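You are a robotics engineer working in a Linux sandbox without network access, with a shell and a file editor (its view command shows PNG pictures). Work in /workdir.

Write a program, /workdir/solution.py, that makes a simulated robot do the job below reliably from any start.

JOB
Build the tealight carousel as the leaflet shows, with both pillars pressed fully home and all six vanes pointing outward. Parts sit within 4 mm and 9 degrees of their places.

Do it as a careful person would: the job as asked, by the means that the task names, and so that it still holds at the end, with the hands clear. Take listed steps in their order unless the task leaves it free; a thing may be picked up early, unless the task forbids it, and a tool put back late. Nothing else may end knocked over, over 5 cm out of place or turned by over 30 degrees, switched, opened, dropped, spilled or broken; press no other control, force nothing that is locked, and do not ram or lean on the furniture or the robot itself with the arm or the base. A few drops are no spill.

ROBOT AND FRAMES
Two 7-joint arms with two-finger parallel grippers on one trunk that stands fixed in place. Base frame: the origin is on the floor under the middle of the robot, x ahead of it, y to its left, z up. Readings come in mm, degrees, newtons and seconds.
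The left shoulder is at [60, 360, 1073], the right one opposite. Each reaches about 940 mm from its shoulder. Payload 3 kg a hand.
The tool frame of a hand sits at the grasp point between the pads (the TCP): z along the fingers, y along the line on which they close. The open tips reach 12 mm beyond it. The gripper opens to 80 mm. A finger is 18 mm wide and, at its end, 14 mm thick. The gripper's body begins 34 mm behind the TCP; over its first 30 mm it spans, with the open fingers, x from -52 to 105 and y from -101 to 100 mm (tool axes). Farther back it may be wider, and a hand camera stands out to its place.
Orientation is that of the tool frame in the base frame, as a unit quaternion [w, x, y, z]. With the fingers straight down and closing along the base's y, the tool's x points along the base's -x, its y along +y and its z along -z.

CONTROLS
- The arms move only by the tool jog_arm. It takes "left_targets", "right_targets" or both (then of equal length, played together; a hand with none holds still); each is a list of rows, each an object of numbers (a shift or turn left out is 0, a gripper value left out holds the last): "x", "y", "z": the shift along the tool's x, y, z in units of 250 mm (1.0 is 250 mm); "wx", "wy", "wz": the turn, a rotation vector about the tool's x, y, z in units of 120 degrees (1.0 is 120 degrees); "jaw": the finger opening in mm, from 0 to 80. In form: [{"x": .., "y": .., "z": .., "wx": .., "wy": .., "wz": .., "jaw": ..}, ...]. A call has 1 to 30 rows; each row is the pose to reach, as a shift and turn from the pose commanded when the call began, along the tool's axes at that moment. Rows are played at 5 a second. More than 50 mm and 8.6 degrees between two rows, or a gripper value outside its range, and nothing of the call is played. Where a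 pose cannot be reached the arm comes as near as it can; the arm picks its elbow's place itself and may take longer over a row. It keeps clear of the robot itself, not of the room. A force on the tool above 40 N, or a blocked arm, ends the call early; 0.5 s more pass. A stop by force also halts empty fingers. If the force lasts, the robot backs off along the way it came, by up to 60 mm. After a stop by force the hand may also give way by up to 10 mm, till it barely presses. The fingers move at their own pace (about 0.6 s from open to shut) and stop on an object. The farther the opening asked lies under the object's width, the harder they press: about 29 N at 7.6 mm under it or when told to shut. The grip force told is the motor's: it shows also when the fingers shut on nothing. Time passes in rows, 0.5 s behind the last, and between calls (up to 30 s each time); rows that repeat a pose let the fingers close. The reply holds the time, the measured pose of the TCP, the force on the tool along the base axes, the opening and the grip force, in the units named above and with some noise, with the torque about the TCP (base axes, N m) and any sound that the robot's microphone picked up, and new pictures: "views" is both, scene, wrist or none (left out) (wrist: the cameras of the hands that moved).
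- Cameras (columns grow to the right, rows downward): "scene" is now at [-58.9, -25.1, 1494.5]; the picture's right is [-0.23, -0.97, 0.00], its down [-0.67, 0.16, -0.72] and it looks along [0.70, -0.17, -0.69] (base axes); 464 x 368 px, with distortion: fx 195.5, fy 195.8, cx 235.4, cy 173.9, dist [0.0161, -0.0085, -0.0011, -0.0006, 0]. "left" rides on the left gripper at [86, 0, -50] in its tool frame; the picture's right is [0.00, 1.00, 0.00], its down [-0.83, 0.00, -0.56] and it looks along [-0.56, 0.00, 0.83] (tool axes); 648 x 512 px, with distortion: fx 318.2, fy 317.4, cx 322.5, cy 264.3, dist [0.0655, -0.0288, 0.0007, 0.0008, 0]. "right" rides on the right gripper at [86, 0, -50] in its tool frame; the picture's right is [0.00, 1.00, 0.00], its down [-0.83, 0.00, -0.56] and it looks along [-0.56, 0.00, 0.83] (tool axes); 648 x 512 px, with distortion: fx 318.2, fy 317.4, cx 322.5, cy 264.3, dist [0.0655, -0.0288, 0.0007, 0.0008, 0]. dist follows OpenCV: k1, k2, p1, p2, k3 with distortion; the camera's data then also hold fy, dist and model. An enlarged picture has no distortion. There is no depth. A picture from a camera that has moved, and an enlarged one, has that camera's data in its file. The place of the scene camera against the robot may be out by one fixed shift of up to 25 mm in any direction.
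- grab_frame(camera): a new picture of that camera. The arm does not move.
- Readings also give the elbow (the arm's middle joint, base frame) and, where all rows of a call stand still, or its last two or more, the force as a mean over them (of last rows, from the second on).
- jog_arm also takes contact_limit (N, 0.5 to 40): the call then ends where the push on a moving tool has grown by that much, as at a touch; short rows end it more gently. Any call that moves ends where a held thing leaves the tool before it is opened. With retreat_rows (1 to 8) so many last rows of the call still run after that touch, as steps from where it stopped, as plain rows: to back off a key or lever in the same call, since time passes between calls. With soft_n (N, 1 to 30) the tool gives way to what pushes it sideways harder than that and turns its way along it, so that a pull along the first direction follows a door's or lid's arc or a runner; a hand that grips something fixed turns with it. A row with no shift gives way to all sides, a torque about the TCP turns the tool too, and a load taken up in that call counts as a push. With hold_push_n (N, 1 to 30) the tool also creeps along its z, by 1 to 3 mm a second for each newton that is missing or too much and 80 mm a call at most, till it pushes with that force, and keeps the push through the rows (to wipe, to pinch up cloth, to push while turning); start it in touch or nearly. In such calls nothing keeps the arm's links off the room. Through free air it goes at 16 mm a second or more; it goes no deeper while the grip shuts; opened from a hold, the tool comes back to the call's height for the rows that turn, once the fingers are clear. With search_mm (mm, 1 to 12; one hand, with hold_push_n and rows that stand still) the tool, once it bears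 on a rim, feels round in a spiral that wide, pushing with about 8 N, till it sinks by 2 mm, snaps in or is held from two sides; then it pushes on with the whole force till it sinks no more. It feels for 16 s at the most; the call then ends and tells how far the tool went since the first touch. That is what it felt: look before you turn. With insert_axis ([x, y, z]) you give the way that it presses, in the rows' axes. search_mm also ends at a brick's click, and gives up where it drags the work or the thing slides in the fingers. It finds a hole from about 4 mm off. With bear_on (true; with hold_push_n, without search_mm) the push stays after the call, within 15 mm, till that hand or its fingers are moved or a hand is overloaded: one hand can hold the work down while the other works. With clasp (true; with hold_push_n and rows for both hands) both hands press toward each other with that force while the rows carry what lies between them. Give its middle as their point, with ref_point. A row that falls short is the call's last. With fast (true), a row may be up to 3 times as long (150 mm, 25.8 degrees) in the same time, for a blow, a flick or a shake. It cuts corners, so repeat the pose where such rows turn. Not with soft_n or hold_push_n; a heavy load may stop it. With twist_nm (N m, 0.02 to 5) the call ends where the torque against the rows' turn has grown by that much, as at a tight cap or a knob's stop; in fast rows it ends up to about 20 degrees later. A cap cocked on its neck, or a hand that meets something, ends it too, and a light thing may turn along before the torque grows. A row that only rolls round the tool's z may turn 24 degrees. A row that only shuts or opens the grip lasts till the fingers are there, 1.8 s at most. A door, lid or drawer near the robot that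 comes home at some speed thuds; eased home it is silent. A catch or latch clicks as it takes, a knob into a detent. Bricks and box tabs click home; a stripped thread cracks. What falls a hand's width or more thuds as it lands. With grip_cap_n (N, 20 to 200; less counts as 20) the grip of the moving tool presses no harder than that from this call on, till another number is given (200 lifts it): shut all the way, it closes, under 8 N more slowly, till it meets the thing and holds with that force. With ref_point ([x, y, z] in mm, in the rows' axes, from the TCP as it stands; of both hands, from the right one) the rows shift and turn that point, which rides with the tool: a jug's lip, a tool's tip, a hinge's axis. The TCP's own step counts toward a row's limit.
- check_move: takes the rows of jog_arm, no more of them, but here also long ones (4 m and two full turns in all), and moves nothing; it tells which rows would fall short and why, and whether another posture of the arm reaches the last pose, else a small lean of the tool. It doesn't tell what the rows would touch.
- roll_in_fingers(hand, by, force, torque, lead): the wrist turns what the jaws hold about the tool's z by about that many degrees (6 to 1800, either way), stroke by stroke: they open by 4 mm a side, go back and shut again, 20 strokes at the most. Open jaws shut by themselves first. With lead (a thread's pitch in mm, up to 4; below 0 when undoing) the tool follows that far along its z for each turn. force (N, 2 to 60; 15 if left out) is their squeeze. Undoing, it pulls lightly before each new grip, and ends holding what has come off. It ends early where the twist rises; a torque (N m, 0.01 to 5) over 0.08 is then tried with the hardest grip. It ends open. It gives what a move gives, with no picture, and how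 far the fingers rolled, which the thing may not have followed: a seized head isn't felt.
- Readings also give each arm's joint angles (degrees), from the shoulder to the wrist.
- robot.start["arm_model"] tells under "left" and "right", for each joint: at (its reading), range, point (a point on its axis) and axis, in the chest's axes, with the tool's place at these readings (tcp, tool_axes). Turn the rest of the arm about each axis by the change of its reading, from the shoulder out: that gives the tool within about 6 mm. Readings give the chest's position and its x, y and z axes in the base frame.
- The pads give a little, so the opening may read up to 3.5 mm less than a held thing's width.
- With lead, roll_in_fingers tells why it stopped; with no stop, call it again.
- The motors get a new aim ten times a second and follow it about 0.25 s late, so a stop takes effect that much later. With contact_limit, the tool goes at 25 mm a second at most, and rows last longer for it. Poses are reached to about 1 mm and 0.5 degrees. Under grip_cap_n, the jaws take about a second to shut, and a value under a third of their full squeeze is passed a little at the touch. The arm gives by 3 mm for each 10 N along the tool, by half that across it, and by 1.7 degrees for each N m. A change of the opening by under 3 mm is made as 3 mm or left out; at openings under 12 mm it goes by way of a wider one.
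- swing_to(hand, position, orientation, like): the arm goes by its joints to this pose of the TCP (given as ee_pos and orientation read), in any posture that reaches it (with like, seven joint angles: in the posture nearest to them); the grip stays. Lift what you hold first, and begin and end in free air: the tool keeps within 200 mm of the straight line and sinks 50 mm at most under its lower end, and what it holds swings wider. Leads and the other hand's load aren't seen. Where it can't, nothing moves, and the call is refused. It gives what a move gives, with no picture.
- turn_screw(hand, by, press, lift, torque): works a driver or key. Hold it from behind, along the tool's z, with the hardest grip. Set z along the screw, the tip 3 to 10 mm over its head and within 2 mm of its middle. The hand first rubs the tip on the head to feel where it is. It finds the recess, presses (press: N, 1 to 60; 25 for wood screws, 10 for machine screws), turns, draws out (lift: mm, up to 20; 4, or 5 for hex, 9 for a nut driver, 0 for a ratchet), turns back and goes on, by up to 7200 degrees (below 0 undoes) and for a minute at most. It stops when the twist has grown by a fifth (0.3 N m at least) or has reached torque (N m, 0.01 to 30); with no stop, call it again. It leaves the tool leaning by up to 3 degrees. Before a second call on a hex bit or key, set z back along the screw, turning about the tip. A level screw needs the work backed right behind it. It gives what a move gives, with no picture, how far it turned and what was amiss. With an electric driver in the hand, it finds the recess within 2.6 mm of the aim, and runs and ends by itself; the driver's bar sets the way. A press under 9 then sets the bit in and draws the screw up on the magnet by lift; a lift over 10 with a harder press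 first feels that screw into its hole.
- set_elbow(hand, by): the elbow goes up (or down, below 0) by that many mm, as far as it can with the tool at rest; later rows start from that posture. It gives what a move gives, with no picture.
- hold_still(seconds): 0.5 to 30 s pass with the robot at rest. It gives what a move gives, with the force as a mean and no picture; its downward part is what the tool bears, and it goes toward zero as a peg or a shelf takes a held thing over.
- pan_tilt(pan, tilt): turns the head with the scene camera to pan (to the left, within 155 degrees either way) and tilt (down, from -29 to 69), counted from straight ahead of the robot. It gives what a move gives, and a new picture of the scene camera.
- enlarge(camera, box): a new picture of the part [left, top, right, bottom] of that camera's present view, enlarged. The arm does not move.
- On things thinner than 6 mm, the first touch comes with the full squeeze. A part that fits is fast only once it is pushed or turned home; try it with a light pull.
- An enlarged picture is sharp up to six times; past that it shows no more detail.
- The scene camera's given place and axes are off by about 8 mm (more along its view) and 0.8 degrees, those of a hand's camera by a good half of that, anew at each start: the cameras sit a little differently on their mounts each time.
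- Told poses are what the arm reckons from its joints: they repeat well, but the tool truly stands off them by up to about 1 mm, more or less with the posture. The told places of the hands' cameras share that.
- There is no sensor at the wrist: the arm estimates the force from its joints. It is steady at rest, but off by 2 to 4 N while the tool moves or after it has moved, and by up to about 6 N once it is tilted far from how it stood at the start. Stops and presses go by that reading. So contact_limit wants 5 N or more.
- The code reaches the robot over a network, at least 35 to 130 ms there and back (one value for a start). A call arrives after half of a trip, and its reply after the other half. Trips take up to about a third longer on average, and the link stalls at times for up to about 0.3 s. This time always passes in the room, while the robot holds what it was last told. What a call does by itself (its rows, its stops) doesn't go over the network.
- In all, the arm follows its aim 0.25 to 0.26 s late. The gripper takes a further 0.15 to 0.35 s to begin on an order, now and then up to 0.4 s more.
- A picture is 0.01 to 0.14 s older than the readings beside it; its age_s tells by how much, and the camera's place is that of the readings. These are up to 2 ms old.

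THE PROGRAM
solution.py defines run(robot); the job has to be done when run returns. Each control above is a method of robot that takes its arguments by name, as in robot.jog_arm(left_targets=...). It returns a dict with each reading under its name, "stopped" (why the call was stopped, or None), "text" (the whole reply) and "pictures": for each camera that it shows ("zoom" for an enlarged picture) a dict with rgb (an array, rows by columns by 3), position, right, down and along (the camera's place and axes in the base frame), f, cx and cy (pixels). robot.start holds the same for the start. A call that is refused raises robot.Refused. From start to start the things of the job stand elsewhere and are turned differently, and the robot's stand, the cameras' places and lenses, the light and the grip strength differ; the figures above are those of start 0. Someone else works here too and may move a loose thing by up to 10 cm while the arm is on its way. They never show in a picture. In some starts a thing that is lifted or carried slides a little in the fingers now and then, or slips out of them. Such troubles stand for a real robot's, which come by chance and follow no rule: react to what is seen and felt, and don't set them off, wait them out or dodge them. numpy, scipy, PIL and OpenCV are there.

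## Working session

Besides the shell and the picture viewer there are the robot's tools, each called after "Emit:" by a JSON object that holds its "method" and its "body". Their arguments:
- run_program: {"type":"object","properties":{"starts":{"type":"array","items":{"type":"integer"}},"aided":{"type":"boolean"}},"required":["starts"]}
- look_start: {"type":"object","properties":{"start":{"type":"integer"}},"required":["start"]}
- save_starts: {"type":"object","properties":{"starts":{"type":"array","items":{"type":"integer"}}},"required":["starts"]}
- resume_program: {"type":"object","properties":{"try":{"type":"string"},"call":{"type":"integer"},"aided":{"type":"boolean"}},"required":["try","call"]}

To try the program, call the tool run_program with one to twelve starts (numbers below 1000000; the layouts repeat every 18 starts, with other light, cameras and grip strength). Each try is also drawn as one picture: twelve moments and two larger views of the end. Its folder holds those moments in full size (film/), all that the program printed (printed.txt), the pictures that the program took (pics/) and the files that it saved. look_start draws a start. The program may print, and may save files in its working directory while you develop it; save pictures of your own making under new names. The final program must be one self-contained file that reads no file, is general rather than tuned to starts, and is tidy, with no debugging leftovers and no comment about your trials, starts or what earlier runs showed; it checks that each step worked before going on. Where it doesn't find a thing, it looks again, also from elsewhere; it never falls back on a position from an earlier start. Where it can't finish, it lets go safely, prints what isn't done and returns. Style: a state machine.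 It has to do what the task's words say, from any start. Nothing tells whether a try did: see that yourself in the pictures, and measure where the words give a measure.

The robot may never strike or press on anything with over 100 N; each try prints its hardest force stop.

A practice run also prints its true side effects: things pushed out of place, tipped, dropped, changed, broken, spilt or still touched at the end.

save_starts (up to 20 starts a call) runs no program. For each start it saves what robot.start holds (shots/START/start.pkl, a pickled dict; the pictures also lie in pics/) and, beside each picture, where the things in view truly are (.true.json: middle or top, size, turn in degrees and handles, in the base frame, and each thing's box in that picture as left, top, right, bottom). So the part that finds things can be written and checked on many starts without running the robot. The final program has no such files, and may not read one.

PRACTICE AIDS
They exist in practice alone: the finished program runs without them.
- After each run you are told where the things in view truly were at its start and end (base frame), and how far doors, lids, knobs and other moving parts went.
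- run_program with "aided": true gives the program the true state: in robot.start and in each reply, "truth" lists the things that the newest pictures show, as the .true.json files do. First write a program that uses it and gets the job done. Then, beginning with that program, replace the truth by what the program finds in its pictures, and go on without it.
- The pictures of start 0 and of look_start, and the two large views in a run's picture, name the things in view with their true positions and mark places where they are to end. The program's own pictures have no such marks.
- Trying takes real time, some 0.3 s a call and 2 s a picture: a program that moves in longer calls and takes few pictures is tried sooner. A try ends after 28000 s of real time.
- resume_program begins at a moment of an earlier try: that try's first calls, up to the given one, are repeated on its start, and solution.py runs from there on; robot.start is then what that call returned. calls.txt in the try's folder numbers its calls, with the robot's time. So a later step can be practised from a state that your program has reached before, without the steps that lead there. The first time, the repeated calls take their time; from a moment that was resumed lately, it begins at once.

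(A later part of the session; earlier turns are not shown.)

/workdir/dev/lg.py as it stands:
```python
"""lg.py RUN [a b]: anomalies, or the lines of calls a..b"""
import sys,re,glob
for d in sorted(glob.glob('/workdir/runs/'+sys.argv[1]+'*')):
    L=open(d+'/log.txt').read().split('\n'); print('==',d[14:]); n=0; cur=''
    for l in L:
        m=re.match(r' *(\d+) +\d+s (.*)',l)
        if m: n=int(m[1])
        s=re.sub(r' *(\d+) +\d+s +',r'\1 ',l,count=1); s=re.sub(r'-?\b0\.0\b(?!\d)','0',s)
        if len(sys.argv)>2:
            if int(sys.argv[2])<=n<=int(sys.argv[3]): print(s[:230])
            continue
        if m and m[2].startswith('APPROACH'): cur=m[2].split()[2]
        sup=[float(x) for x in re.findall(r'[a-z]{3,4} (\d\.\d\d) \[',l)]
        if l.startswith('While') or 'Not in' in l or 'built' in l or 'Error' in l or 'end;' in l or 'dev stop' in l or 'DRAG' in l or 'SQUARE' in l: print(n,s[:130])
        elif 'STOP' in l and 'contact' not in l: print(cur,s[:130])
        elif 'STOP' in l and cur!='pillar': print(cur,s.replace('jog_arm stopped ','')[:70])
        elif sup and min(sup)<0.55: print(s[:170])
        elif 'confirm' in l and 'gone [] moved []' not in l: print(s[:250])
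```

```bash
cd /workdir && ls runs | tail -12 && wc -l src/*.py && python3 dev/lg.py 022 | head -120
```

```text
020_start0
020_start11
021_start10
021_start11
021_start12
021_start16
021_start6
021_start7
022_start10
022_start12
022_start6
022_start7
   214 src/a_geometry.py
   241 src/b_parts.py
   215 src/c_vision.py
   181 src/d_search.py
   100 src/e_arm.py
   291 src/f_cell.py
   452 src/g_planner.py
   263 src/h_stock.py
   383 src/i_machine.py
  2340 total
== 022_start10
77 m009 base 0.78 [0.1 -0.1 0.1 0 0 -0.2] | teal 0.41 [-1.1 -0.2 0.4 0.1 -1.1 0] misfit [1.7 29.0 1.0] drift [-0.1 0.2 -0.1]
77 While in state 'insert': the tealight is not where it should be.
78 m010 teal 0.36 [0 -0.2 0.6 0.1 0.7 0] misfit [1.5 28.4 0.5] drift 
beam 408 STOP swing_to stopped (right hand): the held thing left the tool
408 While in state 'insert': the right hand has lost its load.
435 search beam colour 0.61 edges 0.95 doubt 0.00 [629.1 -163.9 739.7] tilt 1
575 575 SQUARE_UP 
607 search vane colour 0.73 edges 0.92 doubt 0.00 [963.8 -592.5 743.8] tilt 83
889 The carousel is built.
890 end; real 1025 s, cpu 212 s, mishaps 2
== 022_start12
tealight 66 STOP in row 12 (right hand): contact
72 While in state 'approach': the tealight is not where it was.
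99 search tealight colour 0.91 edges 0.67 doubt 0.00 [666.8 -198.7 741.3] tilt 1
tealight 112 STOP in row 12 (right hand): contact
tealight 127 STOP in row 11 (right hand): contact
133 While in state 'approach': the tealight is not where it was.
160 search tealight colour 0.89 edges 0.67 doubt 0.00 [670.4 -229.9 740.8] tilt 1
176 m019 base 0.83 [0.5 0.9 0 0 0 0] | teal 0.43 [1.6 0.5 0.1 -0.3 -0.3 0.1] misfit [2.1 28.8 0.6] drift [0.3 0.2 -0.1]
180 m020 base 0.75 [-0.5 -0.2 0 0 0 0] | teal 0.54 [-0.4 -0.1 1.0 0 1.9 0] misfit [4.3 8.6 0.7] drift [0 -0.1 0.2]
184 m021 base 0.84 [-0.1 0.1 0 0 0 -0.2] | teal 0.43 [0 0.1 0.2 0 -0.5 0] misfit [0.5 8.1 1.6] drift [0.1 -0.2 0.1]
188 m022 base 0.79 [0.2 0.1 0.1 0 0 0] | teal 0.45 [-0.2 0 0.1 0.1 0.1 0] misfit [0.8 8.4 0] drift [0.2 -0.2 0.3]
tealight 267 STOP in row 6 (right hand): contact
273 While in state 'insert': the tealight won't go in.
tealight 313 STOP in row 5 (right hand): contact
tealight 318 STOP in row 5 (right hand): contact
tealight 323 STOP in row 5 (right hand): contact
tealight 328 STOP in row 4 (right hand): contact
328 While in state 'insert': the tealight won't go in.
tealight 369 STOP in row 4 (right hand): contact
tealight 378 STOP in row 3 (right hand): contact
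tealight 387 STOP in row 5 (right hand): contact
tealight 400 STOP in row 4 (right hand): contact
401 While in state 'insert': the tealight won't go in.
tealight 441 STOP in row 4 (right hand): contact
tealight 446 STOP in row 3 (right hand): contact
tealight 459 STOP in row 6 (right hand): contact
turntable 495 STOP in row 9 (left hand): contact
turntable 504 STOP in row 7 (left hand): contact
turntable 517 STOP in row 7 (left hand): contact
turntable 530 STOP in row 8 (left hand): contact
530 While in state 'insert': the turntable won't go in.
561 confirm: gone [] moved [('tealight', '[-2.0 -0.1 -1.5 0.5 0.8 5.8]'), ('tealight', '[-2.1 -0.5 -0.6 0 0.4 8.6]'), ('tealight', '[-2.0 0.2 -0.8 0.2 0.3 -3.9]')]
turntable 573 STOP in row 7 (left hand): contact
turntable 586 STOP in row 7 (left hand): contact
turntable 595 STOP in row 8 (left hand): contact
turntable 600 STOP in row 7 (left hand): contact
600 While in state 'insert': the turntable won't go in.
601 601 dev stop: mishaps
601 end; real 728 s, cpu 203 s, mishaps 7
== 022_start6
179 m028 tree 0.38 [0 0 0 0 0 0] drift 
230 m036 tree 0.40 [0.2 -0.7 0 0.2 0 0] drift 
230 While in state 'approach': the tree is not where it was.
257 search tree colour 0.55 edges 0.94 doubt 0.12 [652.5 -118.0 758.0] tilt 102
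811 The carousel is built.
813 end; real 942 s, cpu 188 s, mishaps 1
== 022_start7
hub 446 STOP swing_to stopped (right hand): the held thing left the tool
446 While in state 'insert': the right hand has lost its load.
473 search hub colour 0.92 edges 0.93 doubt 0.00 [718.8 -111.0 739.6] tilt 0
504 504 SQUARE_UP 
535 search vane colour 0.73 edges 0.88 doubt 0.00 [873.7 -564.2 743.2] tilt 83
vane 607 STOP swing_to stopped (right hand): the arm was blocked (hand on something outside)
607 While in state 'hand_over': the right arm was held up: stopped (right hand): the arm was blocked (hand on something outside); the 
640 confirm: gone [] moved [('beam', '[3.2 -1.4 0.4 0.1 1.0 0.1]'), ('finial', '[2.6 -1.5 0.7 0.3 0.9 -8.3]'), ('finial', '[2.4 -1.8 0.9 -0.5 0 3.8]'), ('hub', '[4.4 -2.0 0 -0.4 2.0 -62.1]'), ('vane', '[24.5 -14.5 -0.5 0 3.8 -62.0]')]
827 The carousel is built.
829 end; real 953 s, cpu 194 s, mishaps 2
```

```bash
cd /workdir && cat src/f_cell.py && cat src/e_arm.py && cat dev/hook.py
```

```text
# ---------------------------------------------------------------------------------------------------------------------
# The robot at its bench: readings, moves and pictures
# ---------------------------------------------------------------------------------------------------------------------

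CAMERA_PLACE = np.array([86.0, 0, -50])
DOWNWARD = frame(-X, Y, -Z)
TRAVEL_GAP = 14.0


class Mishap(Exception):
    """A step didn't work out. The state machine takes stock and tries anew."""


class NoWay(Mishap):
    """A move couldn't be begun."""


def camera_turn(picture):
    return frame(picture["right"], picture["down"], picture["along"])


class Hand:
    """A gripper with its arm and its camera."""

    def __init__(self, name, start):
        self.name = name
        self.arm = Arm(start["arm_model"][name], frame(*start["chest axes"], start["chest position"]))
        self.side = np.sign(self.arm.points[0, 1])
        self.lens = {key: value for key, value in start["pictures"][name].items() if key != "rgb"}
        self.frame_size = np.array(start["pictures"][name]["rgb"].shape[1::-1])
        self.mount = inverse(self.arm.tool) @ camera_turn(self.lens)
        self.mount[:3, 3] = CAMERA_PLACE
        self.mount_error, self.sag, self.cast = HERE, HERE, np.zeros(2)
        self.load, self.grip_width = None, 0.0
        self.read(start)

    def read(self, reply):
        w, x, y, z = reply[f"{self.name}_orientation"]
        self.tool = frame(*Rotation.from_quat([x, y, z, w]).as_matrix().T, reply[f"{self.name}_ee_pos"])
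        self.posture, self.force = np.array(reply[f"{self.name}_joint angles"]), np.array(reply[f"{self.name}_ft_force"])
        self.opening = reply[f"{self.name}_width"]
        if self.load:
            self.load.pose = self.tool @ inverse(self.grip)

    def take(self, load):
        """Notes that the hand holds the load where that now is."""
        self.load, self.grip_width, load.grip = load, self.opening, inverse(load.pose) @ self.tool

    def drop(self):
        self.load.grip = self.load = None

    @property
    def grip(self):
        return self.load.grip

    @property
    def camera(self):
        return self.tool @ self.mount @ self.mount_error @ self.sag

    def bodies(self, camera=True):
        return [Body(hand_shape(round(self.opening), camera), self.tool)] + self.arm.bodies(self.posture)

    def solids(self, postures, openings=None):
        """The arm, the hand and, unless openings are given, the present load, in each posture."""
        tools = self.arm.forward(postures)
        groups = [hand_solids(tools, self.opening if openings is None else openings), self.arm.solids(postures)]
        if self.load and openings is None:
            groups.append(self.load.shape.solids.at(tools @ inverse(self.grip)))
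        return joined(groups)

    def window(self, points):
        """The box of the camera's picture that holds the points."""
        local = carry(inverse(self.camera), points)
        plane = np.clip(local[:, :2] / np.maximum(local[:, 2:], 10), -1.1, 1.1)
        plane *= 1 + np.polyval([self.lens["dist"][1], self.lens["dist"][0], 0], np.square(plane).sum(1))[:, None]
        pixels = np.clip(plane * self.lens["f"] + (self.lens["cx"], self.lens["cy"]), 0, self.frame_size)
        size = self.frame_size * np.clip(((np.ptp(pixels, axis=0) + 16) / self.frame_size).max(), 1 / 6, 1)
        low = np.clip((pixels.min(0) + pixels.max(0) - size) / 2, 0, self.frame_size - size)
        return np.concatenate([low, low + size]).astype(int).tolist()


def effort(a, b):
    return length((a - b) * (2, 2, 1.5, 1.5, 0.8, 0.8, 0.5))


def legs(arm, start, end):
    """The stops on a swing between two postures, so that the tool doesn't stray or sink far within any leg."""
    points = origin(arm.forward(np.linspace(start, end, 20)))
    straying = length(points - np.linspace(points[0], points[-1], 20)).max()
    if straying < 150 and points[:, 2].min() > points[[0, -1], 2].min() - 35:
        return [end] if effort(start, end) > 0.3 else []
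    return legs(arm, start, (start + end) / 2) + legs(arm, (start + end) / 2, end)


def way_stations(arm, ends, count):
    """Postures that may lie on a way between the two ends: above or beside either, or high up between them."""
    near, between = np.repeat(ends, count, 0), ends[0] + RANDOM.uniform(0, 1, (count, 1)) * (ends[1] - ends[0])
    rises = np.tile(np.linspace(40, 280, count), 2)[:, None]
    above = (shift(rises * RANDOM.uniform((-0.4, -0.2, 1), (0, 0.2, 1), (2 * count, 3))
                   - np.outer(RANDOM.choice([0, 0, 70], 2 * count), X)) @ arm.forward(near)
             @ shift(np.outer(RANDOM.choice([0, 0, 60], 2 * count), -Z)))
    beside = nudged(arm.forward(near), RANDOM.uniform(-1, 1, (2 * count, 6)) * (80, 110, 40, 12, 12, 12)
                    + (-50, 0, 40, 0, 0, 0))
    high = arm.forward(between)
    high[:, :3, 3] = origin(high) * Y + RANDOM.uniform((480, -150, 950), (700, 150, 1200), (count, 3))
    postures, reached = arm.solve(np.concatenate([above, beside, high]), np.concatenate([near, near, between]))
    return postures[reached]


class Cell:
    """The robot, and what it knows of the things around it."""

    def __init__(self, robot):
        self.robot = robot
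        self.left, self.right = self.hands = Hand("left", robot.start), Hand("right", robot.start)
        self.fixtures, self.parts, self.top, self.settled = [], [], None, False

    def other(self, hand):
        return self.left if hand is self.right else self.right

    def scene(self, *but):
        return [body for body in self.fixtures + self.parts if body not in but]

    def at_rest(self, *but):
        """What stands or lies on the bench."""
        return self.scene(self.left.load, self.right.load, *but)

    def stands_in_hole(self, part):
        bearers = [body.solids for body in self.at_rest(part) if body.shape in (RACKS, BASE, HUB)]
        return clearances(part.shape.solids.at(part.pose[None]), joined(bearers)).min() < -3

    def gap(self, hand):
        """How far the hand and its load are from the things at rest and from the other hand."""
        movers = joined([body.solids for body in hand.bodies()[:1] + [hand.load] if body]).at(HERE[None])
        other = self.other(hand)
        return clearances(movers, joined([body.solids for body in self.at_rest()] + [other.solids(other.posture)])).min()

    def call(self, control, **arguments):
        try:
            reply = getattr(self.robot, control)(**arguments)
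        except self.robot.Refused as refusal:
            raise NoWay(f"{control} was refused: {refusal}") from None
        self.settled = control == "hold_still"
        for hand in self.hands:
            hand.read(reply)
        for hand in self.hands:
            slipped_out = f"({hand.name} hand): the held thing left" in (reply["stopped"] or "")
            if hand.load and (slipped_out or hand.opening < 0.6 < hand.grip_width - 0.4):
                self.parts.remove(hand.load)
                hand.drop()
                raise Mishap(f"the {hand.name} hand has lost its load")
        return reply

    def settle(self):
        if not self.settled:
            self.call("hold_still", seconds=0.5)

    def set_jaws(self, hand, opening):
        for _ in range(2):
            self.call("jog_arm", **{f"{hand.name}_targets": [{"jaw": float(opening)}] * 4})
            if hand.opening > opening - 1.5 and (opening == 0 or hand.opening < opening + 3.5):
                break

    def slide(self, hand, goal, stride=20.0, **guards):
        """Moves the tool straight to the goal, by the stride in each row. Returns why it stopped short, if it did."""
        step = step_between(hand.tool, goal)
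        count = min(int(max(length(step[:3]) / stride, length(step[3:]) / 7)) + 1, 29)
        return self.jog(hand, nudged(hand.tool, np.outer([*range(1, count + 1), count], step / count)), **guards)

    def jog(self, hand, tools, **guards):
        hand.sag = HERE
        rows = step_between(HERE, inverse(hand.tool) @ tools) / np.repeat([250, 120], 3)
        rows = [dict(zip(("x", "y", "z", "wx", "wy", "wz"), row)) for row in rows.tolist()]
        return self.call("jog_arm", **{f"{hand.name}_targets": rows}, **guards)["stopped"]

    def press_down(self, hand, force, pull, rows):
        """Bears down with the force for so many rows, while the tool is shifted sideways by the pull."""
        tools = shift(np.outer(np.linspace(0, 1, rows), pull)) @ hand.tool
        return self.jog(hand, tools, hold_push_n=force, insert_axis=(-Z @ hand.tool[:3, :3]).tolist())

    def slide_freely(self, hand, goal, stride=20.0, **guards):
        stopped = self.slide(hand, goal, stride, **guards)
        if length(step_between(hand.tool, goal)) > (2.5 if stopped else 6):
            raise Mishap(f"the {hand.name} hand was held up: {stopped}")

    def clear_posture(self, hand, tool):
        """A posture with the tool at this pose, or above it where that is too near to things; None if there is none."""
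        postures, usable = hand.arm.solve(shift(np.outer((0, 50, 100, 160, 220), Z)) @ tool)
        for body in self.at_rest():
            usable &= clearances(hand.solids(postures), body.solids, 25.0).min(1) >= 25
        return postures[usable.argmax()] if usable.any() else None

    def park(self, hand):
        posture = self.clear_posture(hand, shift((610 if hand.load else 540, hand.side * 440, 1060)) @ DOWNWARD)
        if posture is not None:
            self.swing(hand, self.way(hand, posture))

    def travel(self, hand, posture, *further):
        """Brings the arm into the posture. The other one, if empty, makes room for that and for the further postures."""
        other = self.other(hand)
        gap = clearances(hand.solids(np.array([posture, *further])), other.solids(other.posture), 30.0).min()
        if gap < 25 and not other.load:
            self.park(other)
        elif gap < 0:
            raise NoWay(f"the {other.name} hand is in the way")
        try:
            stops = self.way(hand, posture)
        except NoWay:
            if other.load:
                raise
            self.park(other)
            stops = self.way(hand, posture)
        self.swing(hand, stops)

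    def try_travel(self, hand, posture):
        try:
            self.travel(hand, posture)
        except NoWay:
            return False
        return True

    def swing(self, hand, stops):
        """Takes the arm through the postures. Where the robot won't swing, the tool is jogged along the same line."""
        for stop in stops:
            tool, hand.sag = hand.arm.forward(stop), HERE
            orientation = np.roll(Rotation.from_matrix(tool[:3, :3]).as_quat(), 1)
            for share in (0.25, 0.4, 0.6, 1):
                try:
                    stopped = self.call("swing_to", hand=hand.name, position=origin(tool).tolist(),
                                        orientation=orientation.tolist(), like=stop.tolist())["stopped"]
                    break
                except NoWay:
                    end = hand.posture + share * (stop - hand.posture)
                    count = min(int(effort(hand.posture, end) / 3) + 2, 30)
                    stopped = self.jog(hand, hand.arm.forward(np.linspace(hand.posture, end, count + 1)[1:]))
                if stopped:
                    break
            if stopped or length(origin(tool) - origin(hand.tool)) > 5:
                raise Mishap(f"the {hand.name} arm was held up: {stopped}")

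    def way(self, hand, goal):
        """The postures of a short way to the goal that keeps the travel gap, or what gap its ends have."""
        arm, other = hand.arm, self.other(hand)
        others = joined([body.solids for body in self.at_rest()] + [other.solids(other.posture)])
        ends = np.array([arm.solve(hand.tool[None], hand.posture[None])[0][0], goal])
        needed = clearances(hand.solids(ends), others, TRAVEL_GAP).min(0) - 1.5
        front = min(carry(self.fixtures[1].pose, BENCH.corners)[:, 0].min() + 30 if hand.load else 0,
                    origin(arm.forward(ends))[:, 0].min() - 5)

        def clear(postures):
            over_bench = origin(arm.forward(postures))[:, 0] > front
            return over_bench & (clearances(hand.solids(postures), others, TRAVEL_GAP) >= needed).all(1)

        def passable(a, b):
            return clear(np.linspace(a, b, int(effort(a, b) / 2.5) + 3)).all()

        if passable(*ends):
            return legs(arm, *ends)
        for count in (6, 10, 16, 24):
            stops = way_stations(arm, ends, count)
            stops = np.concatenate([ends, stops[clear(stops)]])
            i, j = np.triu_indices(len(stops), 1)
            for share in (0.5, 0.2, 0.8):
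                hopeful = clear(stops[i] + share * (stops[j] - stops[i]))
                i, j = i[hopeful], j[hopeful]
            costs = np.zeros((len(stops), len(stops)))
            costs[i, j] = costs[j, i] = effort(stops[i], stops[j]) + 12
            for _ in range(60):
                onward = csgraph.dijkstra(costs, indices=1, return_predecessors=True)[1]
                path = [0]
                while onward[path[-1]] >= 0:
                    path.append(onward[path[-1]])
                blocked = [(i, j) for i, j in itertools.pairwise(path) if not passable(stops[i], stops[j])]
                if not blocked:
                    break
                for i, j in blocked:
                    costs[i, j] = costs[j, i] = 0
            if len(path) > 1 and not blocked:
                return [leg for i, j in itertools.pairwise(path) for leg in legs(arm, stops[i], stops[j])]
        raise NoWay(f"no free way for the {hand.name} arm")

    def look(self, hand, points=None):
        """A picture from the hand's camera, enlarged to these points if any are given."""
        self.settle()
        box_ = [0, 0, *hand.frame_size.tolist()] if points is None else hand.window(points)
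        picture = self.robot.enlarge(camera=hand.name, box=box_)["pictures"]["zoom"]
        # The picture's axes tell the tool's orientation more finely than the readings do.
        hand.tool[:3, :3] = camera_turn(picture)[:3, :3] @ hand.mount[:3, :3].T
        if hand.load:
            hand.load.pose = hand.tool @ inverse(hand.grip)
        return View(picture, hand.camera, hand.name, hand.cast, hand.bodies(False)[:1] + self.other(hand).bodies())
# ---------------------------------------------------------------------------------------------------------------------
# Kinematics
# ---------------------------------------------------------------------------------------------------------------------

JOINT_MARGIN, LEAST_BEND = 6.0, 36.0


def tube(start, end, radius):
    pose = shift(start) @ inverse(levelled(end - start))
    return lathe([(radius, 0), (radius, length(end - start))], corners=12, pose=pose)


class Arm:
    """One arm. A posture is an array of its seven joint angles."""

    def __init__(self, model, chest):
        self.axes, self.points = unit(np.array(model["axis"]) @ chest[:3, :3].T), carry(chest, model["point"])
        self.zero, self.tool = np.array(model["at"]), chest @ frame(*model["tool_axes"], model["tcp"])
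        low, high = np.array(model["range"]).T
        self.low, self.high = low + JOINT_MARGIN, high - JOINT_MARGIN
        self.low[3] = LEAST_BEND
        self.twists = np.zeros((7, 4, 4))
        self.twists[:, :3, :3] = np.cross(np.eye(3), self.axes[:, None])
        self.twists[:, :3, 3] = np.cross(self.points, self.axes)
        shoulder, _, upper, elbow, wrist = self.points[:5]
        inward, bend = self.axes[5] * -np.sign(shoulder[1]), self.axes[3]
        back = self.axes[4] * np.sign(self.axes[4] @ (elbow - wrist))
        self.shapes = {
            2: Shape("upper arm", [tube(shoulder, upper, 75), tube(elbow - 115 * bend, elbow + 115 * bend, 65)]),
            4: Shape("forearm", [tube(wrist + 400 * back, wrist + 170 * back, 66),
                                 tube(wrist + 75 * inward + 240 * back, wrist + 75 * inward, 52),
                                 tube(wrist - 58 * inward, wrist + 135 * inward, 58)]),
            5: Shape("wrist", [tube(wrist, self.points[6] - 107 * self.tool[:3, 2], 58)])}
        self.easy = np.array([0, 20, 0, 90, 0, 70, (low[6] + high[6]) / 2])
        self.spread = np.array([120, 120, 50, 120, 110, 110, 220.0])
        samples = self.easy + RANDOM.uniform(-1, 1, (60000, 7)) * (70, 60, 50, 75, 150, 105, 160)
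        samples = samples[(samples > self.low).all(1) & (samples < self.high).all(1)]
        tools = self.forward(samples)
        useful = (tools[:, 0, 3] > 350) & (np.abs(tools[:, 2, 3] - 930) < 280) & (tools[:, 2, 2] < 0.7)
        self.samples = samples[useful]
        self.index = cKDTree(self.features(tools[useful], self.strain(self.samples)))

    @staticmethod
    def features(tools, strain):
        return np.column_stack([origin(tools) / 250, tools[:, :3, 0], tools[:, :3, 2], 0.5 * np.sqrt(strain)])

    def strain(self, postures):
        """How awkward each posture is: about 0.3 for an easy one, and 1 more next to a joint's limit."""
        room = np.minimum(postures - self.low, self.high - postures)
        return (np.square((postures - self.easy) / self.spread) + np.exp(-room / 8)).sum(-1)

    def links(self, postures):
        """How each link has moved from where the model tells it."""
        a = np.radians(postures - self.zero)[..., None, None]
        moves = HERE + np.sin(a) * self.twists + (1 - np.cos(a)) * (self.twists @ self.twists)
        for i in range(1, 7):
            moves[..., i, :, :] = moves[..., i - 1, :, :] @ moves[..., i, :, :]
        return moves

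    def forward(self, postures):
        return self.links(postures)[..., 6, :, :] @ self.tool

    def joints(self, moves):
        return (moves[..., :3, :3] @ self.points[..., None])[..., 0] + origin(moves)

    def solids(self, postures):
        moves = self.links(postures)
        return joined([shape.solids.at(moves[..., link, :, :]) for link, shape in self.shapes.items()])

    def bodies(self, posture):
        moves = self.links(posture)
        return [Body(shape, moves[link]) for link, shape in self.shapes.items()]

    def may_reach(self, tools):
        """False for tool poses that are surely too far away."""
        local = np.einsum("ki,kij->kj", self.points[0] - origin(tools), tools[:, :3, :3])
        return np.hypot(length(local[:, :2]) - 88, local[:, 2] + 210) < 719

    def solve(self, tools, postures=None, rounds=16):
        """Postures for the tool poses and whether they reach them: easy ones, or those next to the postures given."""
        ease = postures is None
        if ease:
            postures = self.samples[self.index.query(self.features(tools, np.zeros(len(tools))), eps=0.3)[1]]
        weights = np.array([1, 1, 1, 5, 5, 5.0])
        for i in range(rounds):
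            moves = self.links(postures)
            now = moves[:, 6] @ self.tool
            error = step_between(now, tools) * weights
            axes = (moves[..., :3, :3] @ self.axes[..., None])[..., 0]
            levers = np.radians(np.cross(axes, origin(now)[:, None] - self.joints(moves)))
            slopes = np.concatenate([levers, axes], axis=-1) * weights
            relief = np.zeros_like(postures)
            if ease and i < rounds - 4:
                push = np.exp((postures - self.high) / 8) - np.exp((self.low - postures) / 8)
                relief = np.clip(-1500 * (postures - self.easy) / self.spread ** 2 - 40 * push, -12, 12)
            wanted = error * (150 / np.maximum(length(error), 150))[:, None] - (relief[:, None] @ slopes)[:, 0]
            damped = slopes.swapaxes(1, 2) @ slopes + 0.1 * np.eye(6)
            step = relief + (slopes @ np.linalg.solve(damped, wanted[..., None]))[..., 0]
            postures = np.clip(postures + step * (25 / np.maximum(np.abs(step).max(1), 25))[:, None], self.low, self.high)
        return postures, length(step_between(self.forward(postures), tools) * weights) < 1.0
# ---- dev hook: log, overlays, checkpoints ----
import pickle, time, os, base64
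np.set_printoptions(precision=1, suppress=True, linewidth=220)
class DEV: most = 0; calls = 0; n = 0; t = 0; b = None; stop = None; resume = None; pics = True; t0 = time.time(); cpu = 0
def f1(v): return '[' + ' '.join('%.1f' % x for x in np.ravel(v)) + ']'
_print = print
def log(*a):
    with open('log.txt', 'a') as f: _print('%3d %4.0fs' % (DEV.calls, DEV.t), *a, file=f)
def print(*a):
    _print(DEV.calls, *a)
    with open('log.txt', 'a') as f: _print(*a, file=f)
class Proxy:
    def __init__(s, r): s._r = r; s.start = r.start; s.Refused = r.Refused
    def __getattr__(s, name):
        def f(**k):
            try: rep = getattr(s._r, name)(**k)
            except s.Refused as e:
                log('   REFUSED', name, str(e)[:120], {a: np.round(b, 2).tolist() for a, b in k.items() if a in ('position', 'orientation', 'like')}, [(h.name, f1(h.posture)) for h in DEV.b.cell.hands]); raise
            DEV.calls += 1; dt = rep.get('t', DEV.t) - DEV.t; DEV.t = rep.get('t', DEV.t)
            if name == 'swing_to':
                c = DEV.b.cell; h = getattr(c, k['hand']); got = np.array(rep[k['hand'] + '_joint angles'])
                if np.abs(got - k['like']).max() > 4: log('   POSTURE', h.name, 'off', f1(got - k['like']))
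                with open('swings.pkl', 'ab') as f_: pickle.dump(dict(call=DEV.calls, hand=h.name, a=h.posture, like=np.array(k['like']), b=got, dt=time.process_time() - DEV.cpu, t=dt, stopped=rep['stopped'], sound=rep['text'][-400:],
                    hands=[(x.posture, x.opening, x.load and x.load.shape.name, x.load and x.grip) for x in c.hands], parts=[(p.shape.name, p.pose) for p in c.at_rest()]), f_)
            DEV.cpu = time.process_time()
            snd = [l for l in rep['text'].split('\n') if 'sound' in l.lower() or 'heard' in l.lower() or 'microphone' in l.lower()]
            if snd: log('   SOUND', name, snd[0][:100])
            if rep.get('stopped'): log('   STOP', name, rep['stopped'][:110].replace('the force on the tool changed by as much as was asked', 'contact').split(';')[0])
            DEV.last = rep
            return rep
        return f
_fit = fit
def fit(loose, views, scene, reaches=(3.0, 1.2, 0.6), drift=None, mounts=False):
    before = {b: b.pose for b in loose}; piv = {b: b.pivot for b in loose}
    out = _fit(loose, views, scene, reaches, drift, mounts)
    if drift and DEV.b and not isinstance(reaches, tuple):
        DEV.n += 1; s = DEV.b.seat; txt = []
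        for b in loose:
            txt.append('%s %.2f %s' % (b.shape.name[:4], out[0][b], f1(step_between(HERE, inverse(piv[b]) @ b.pose @ inverse(before[b]) @ piv[b]))))
            if s and b.shape is s.shape and length(origin(b.pose) - origin(s.pose())) < 120: txt[-1] += ' misfit ' + f1(s.misfit(b.pose))
        log('   m%03d' % DEV.n, ' | '.join(txt), 'drift', f1(step_between(views[-1].pose, views[-1].fitted)[:3]) if len(views) > 1 else '')
        ims = []
        for v in views:
            keep, v.pose = v.pose, v.fitted; im = np.clip(v.rgb[..., ::-1] * 1.2, 0, 255).astype('u1').copy()
            for b in loose:
                pts = outline(b, v, scene, 300)[0]
                if len(pts):
                    for x, y in v.project(carry(b.pose, pts))[0]: cv2.circle(im, (int(x * 16), int(y * 16)), 9, (255, 255, 0), -1, cv2.LINE_AA, 4)
            v.pose = keep; im = im[::-1, ::-1].copy(); cv2.putText(im, 'm%d %s' % (DEV.n, v.hand), (4, 18), 0, 0.6, (0, 255, 255), 1); ims.append(cv2.resize(im, (648, 512)))
        cv2.imwrite('m%03d.jpg' % DEV.n, np.hstack(ims), [1, 88])
        if DEV.pics:
            pickle.dump(dict(loose=[(b.shape.name, before[b], b.grip, loose[b], b.pose) for b in loose], scene=[(b.shape.name, b.pose) for b in scene if b not in loose], reaches=reaches, drift=drift,
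                views=[dict(jpg=cv2.imencode('.webp', v.rgb.astype('u1'), [cv2.IMWRITE_WEBP_QUALITY, 97])[1], f=v.focal, cx=v.middle[0], cy=v.middle[1], pose=v.pose, hand=v.hand, cast=v.cast) for v in views],
                hands=[(h.name, h.tool, h.opening) for h in DEV.b.cell.hands]), open('m%03d.pkl' % DEV.n, 'wb'))
    return out
_slide = Cell.slide
def slide(self, hand, goal, stride=20.0, **g):
    f0 = hand.force; r = _slide(self, hand, goal, stride, **g); e = step_between(goal, hand.tool)
    if r or length(e) > 1.0 or length(hand.force - f0) > 5 or stride <= 2: log('   slide', hand.name, 'off', f1(e), 'F', f1(f0), f1(hand.force))
    return r
Cell.slide = slide
def snapshot(b):
    c = b.cell
    return dict(start=DEV.start, hands=[(h.mount_error, h.cast) for h in c.hands], anchor=c.fixtures[0].pose, parts=[(p.shape.name, p.pose) for p in c.parts],
                seats=[(c.parts.index(s.part) if s.part else None, s.pressed) for s in b.seats], calls=DEV.calls, n=DEV.n)
def pack(v): return dict(jpg=cv2.imencode('.webp', v.rgb.astype('u1'), [cv2.IMWRITE_WEBP_QUALITY, 97])[1], f=v.focal, cx=v.middle[0], cy=v.middle[1], pose=v.pose, hand=v.hand, cast=v.cast,
                        blockers=[(b.shape.name, b.pose, [(l.corners) for l in b.shape.lumps]) for b in v.blockers])
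_confirm = Stock.confirm
def confirm(self, views):
    pickle.dump(dict(cp=snapshot(DEV.b), views=[pack(v) for v in views], held=[i for i, p in enumerate(self.cell.parts) if p.grip is not None]), open('sv%03d.pkl' % DEV.calls, 'wb'))
    before = {p: p.pose for p in self.cell.parts}; _confirm(self, views)
    if before: log('   confirm: gone', [(p.shape.name, f1(origin(q))) for p, q in before.items() if p not in self.cell.parts], 'moved', [(p.shape.name, f1(step_between(before[p], p.pose))) for p in self.cell.parts if length(origin(p.pose) - origin(before[p])) > 2])
Stock.confirm = confirm
_register = Stock.register
def register(self, hand):
    _register(self, hand); e = step_between(HERE, hand.sag); at = np.array([0, 0, 300.]); d = carry(hand.sag, at)[0] - at
    if length(d) > 2: log('   sag', hand.name, f1(e), f1(d))
Stock.register = register
_search = search
def search(shape, *a, **k):
    f = _search(shape, *a, **k)
    if f.score < 1.1 or DEV.b.stock.surveys > 1: log('   search', shape.name, 'colour %.2f edges %.2f doubt %.2f' % f[1:], f1(origin(f.pose)), 'tilt %.0f' % angle(f.pose[:3, 2], Z))
    return f
def wrap(name):
    f = getattr(Builder, name)
    def g(self):
        c = self.cell; DEV.b = self; extra = ''
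        if name == 'choose' and not any(h.load for h in c.hands):
            pickle.dump(snapshot(self), open('cp%03d.pkl' % DEV.calls, 'wb'))
            if DEV.stop and DEV.stop(self): log('dev stop'); return None
        if name == 'recover' and self.mishaps > DEV.most: log('dev stop: mishaps'); return None
        p = self.plan
        if name == 'approach':
            tool = p.part.pose @ p.approach
            extra = '%s %s cost %.1f at %s tilt %.0f w %.1f skew %s part tilt %.0f' % (p.hand.name, p.part.shape.name, p.cost, f1(origin(tool)), angle(tool[:3, 2], -Z), p.width, f1(rotvec(inverse(p.grip) @ p.approach)), angle(p.part.pose[:3, 2], Z))
        if name == 'drag': extra = '%s %s cost %.1f at %s pull %s' % (p.touch.hand.name, p.touch.part.shape.name, p.cost, f1(origin(p.touch.part.pose @ p.touch.approach)), f1(p.pull))
        if name in ('insert', 'put_down', 'hand_over'): extra = '%s cost %.1f opening %.1f' % (self.hand.name, p.cost, self.hand.opening)
        if name not in ('choose', 'route', 'grasp', 'release'): log(name.upper(), extra)
        r = f(self)
        if name == 'survey': log('   parts', len(c.parts), 'seated', sum(s.part is not None for s in self.seats), 'top %.1f' % c.top, f1(origin(c.fixtures[0].pose)))
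        if name == 'finish':
            for q in c.parts: log('  ', q.shape.name, f1(q.centre), 'tilt %.1f yaw %.1f' % (angle(q.pose[:3, 2], Z), heading(q.pose))) if not q.seat or q.shape in (BASE, TURNTABLE, HUB) else 0
        return r
    g.__name__ = name; setattr(Builder, name, g)
for _n in 'survey choose drag square_up approach grasp route put_down hand_over insert release press spin recover finish'.split(): wrap(_n)
def run(robot):
    robot = Proxy(robot); cp = DEV.resume and pickle.loads(base64.b64decode(DEV.resume))
    if cp: robot.start = cp['start']
    DEV.start = {k: v for k, v in robot.start.items() if k not in ('pictures', 'text')}
    DEV.start['pictures'] = {k: dict(p, rgb=np.zeros(p['rgb'].shape[:2] + (0,), 'u1')) for k, p in robot.start['pictures'].items()}
    b = Builder(robot)
    if cp:
        c = b.cell; DEV.calls, DEV.n = cp['calls'], cp['n']; SH = {S.name: S for S in KIT}
        for h, (m, k) in zip(c.hands, cp['hands']): h.mount_error, h.cast = m, k
        c.fixtures = [Body(S, cp['anchor']) for S in (RACKS, BENCH, SURROUNDINGS)]; c.top = cp['anchor'][2, 3]; c.parts = [Body(SH[n], p) for n, p in cp['parts']]
        for s, (i, pr) in zip(b.seats, cp['seats']): s.fill(None if i is None else c.parts[i]); s.pressed = pr
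        c.settle(); b.stock.surveys = 1; real = b.survey
        def first(): b.survey = real; return b.choose
        b.survey = first
    if 'prepare' in globals(): prepare(b)
    b.run(); print('end; real %.0f s, cpu %.0f s, mishaps %d' % (time.time() - DEV.t0, time.process_time(), b.mishaps))
```

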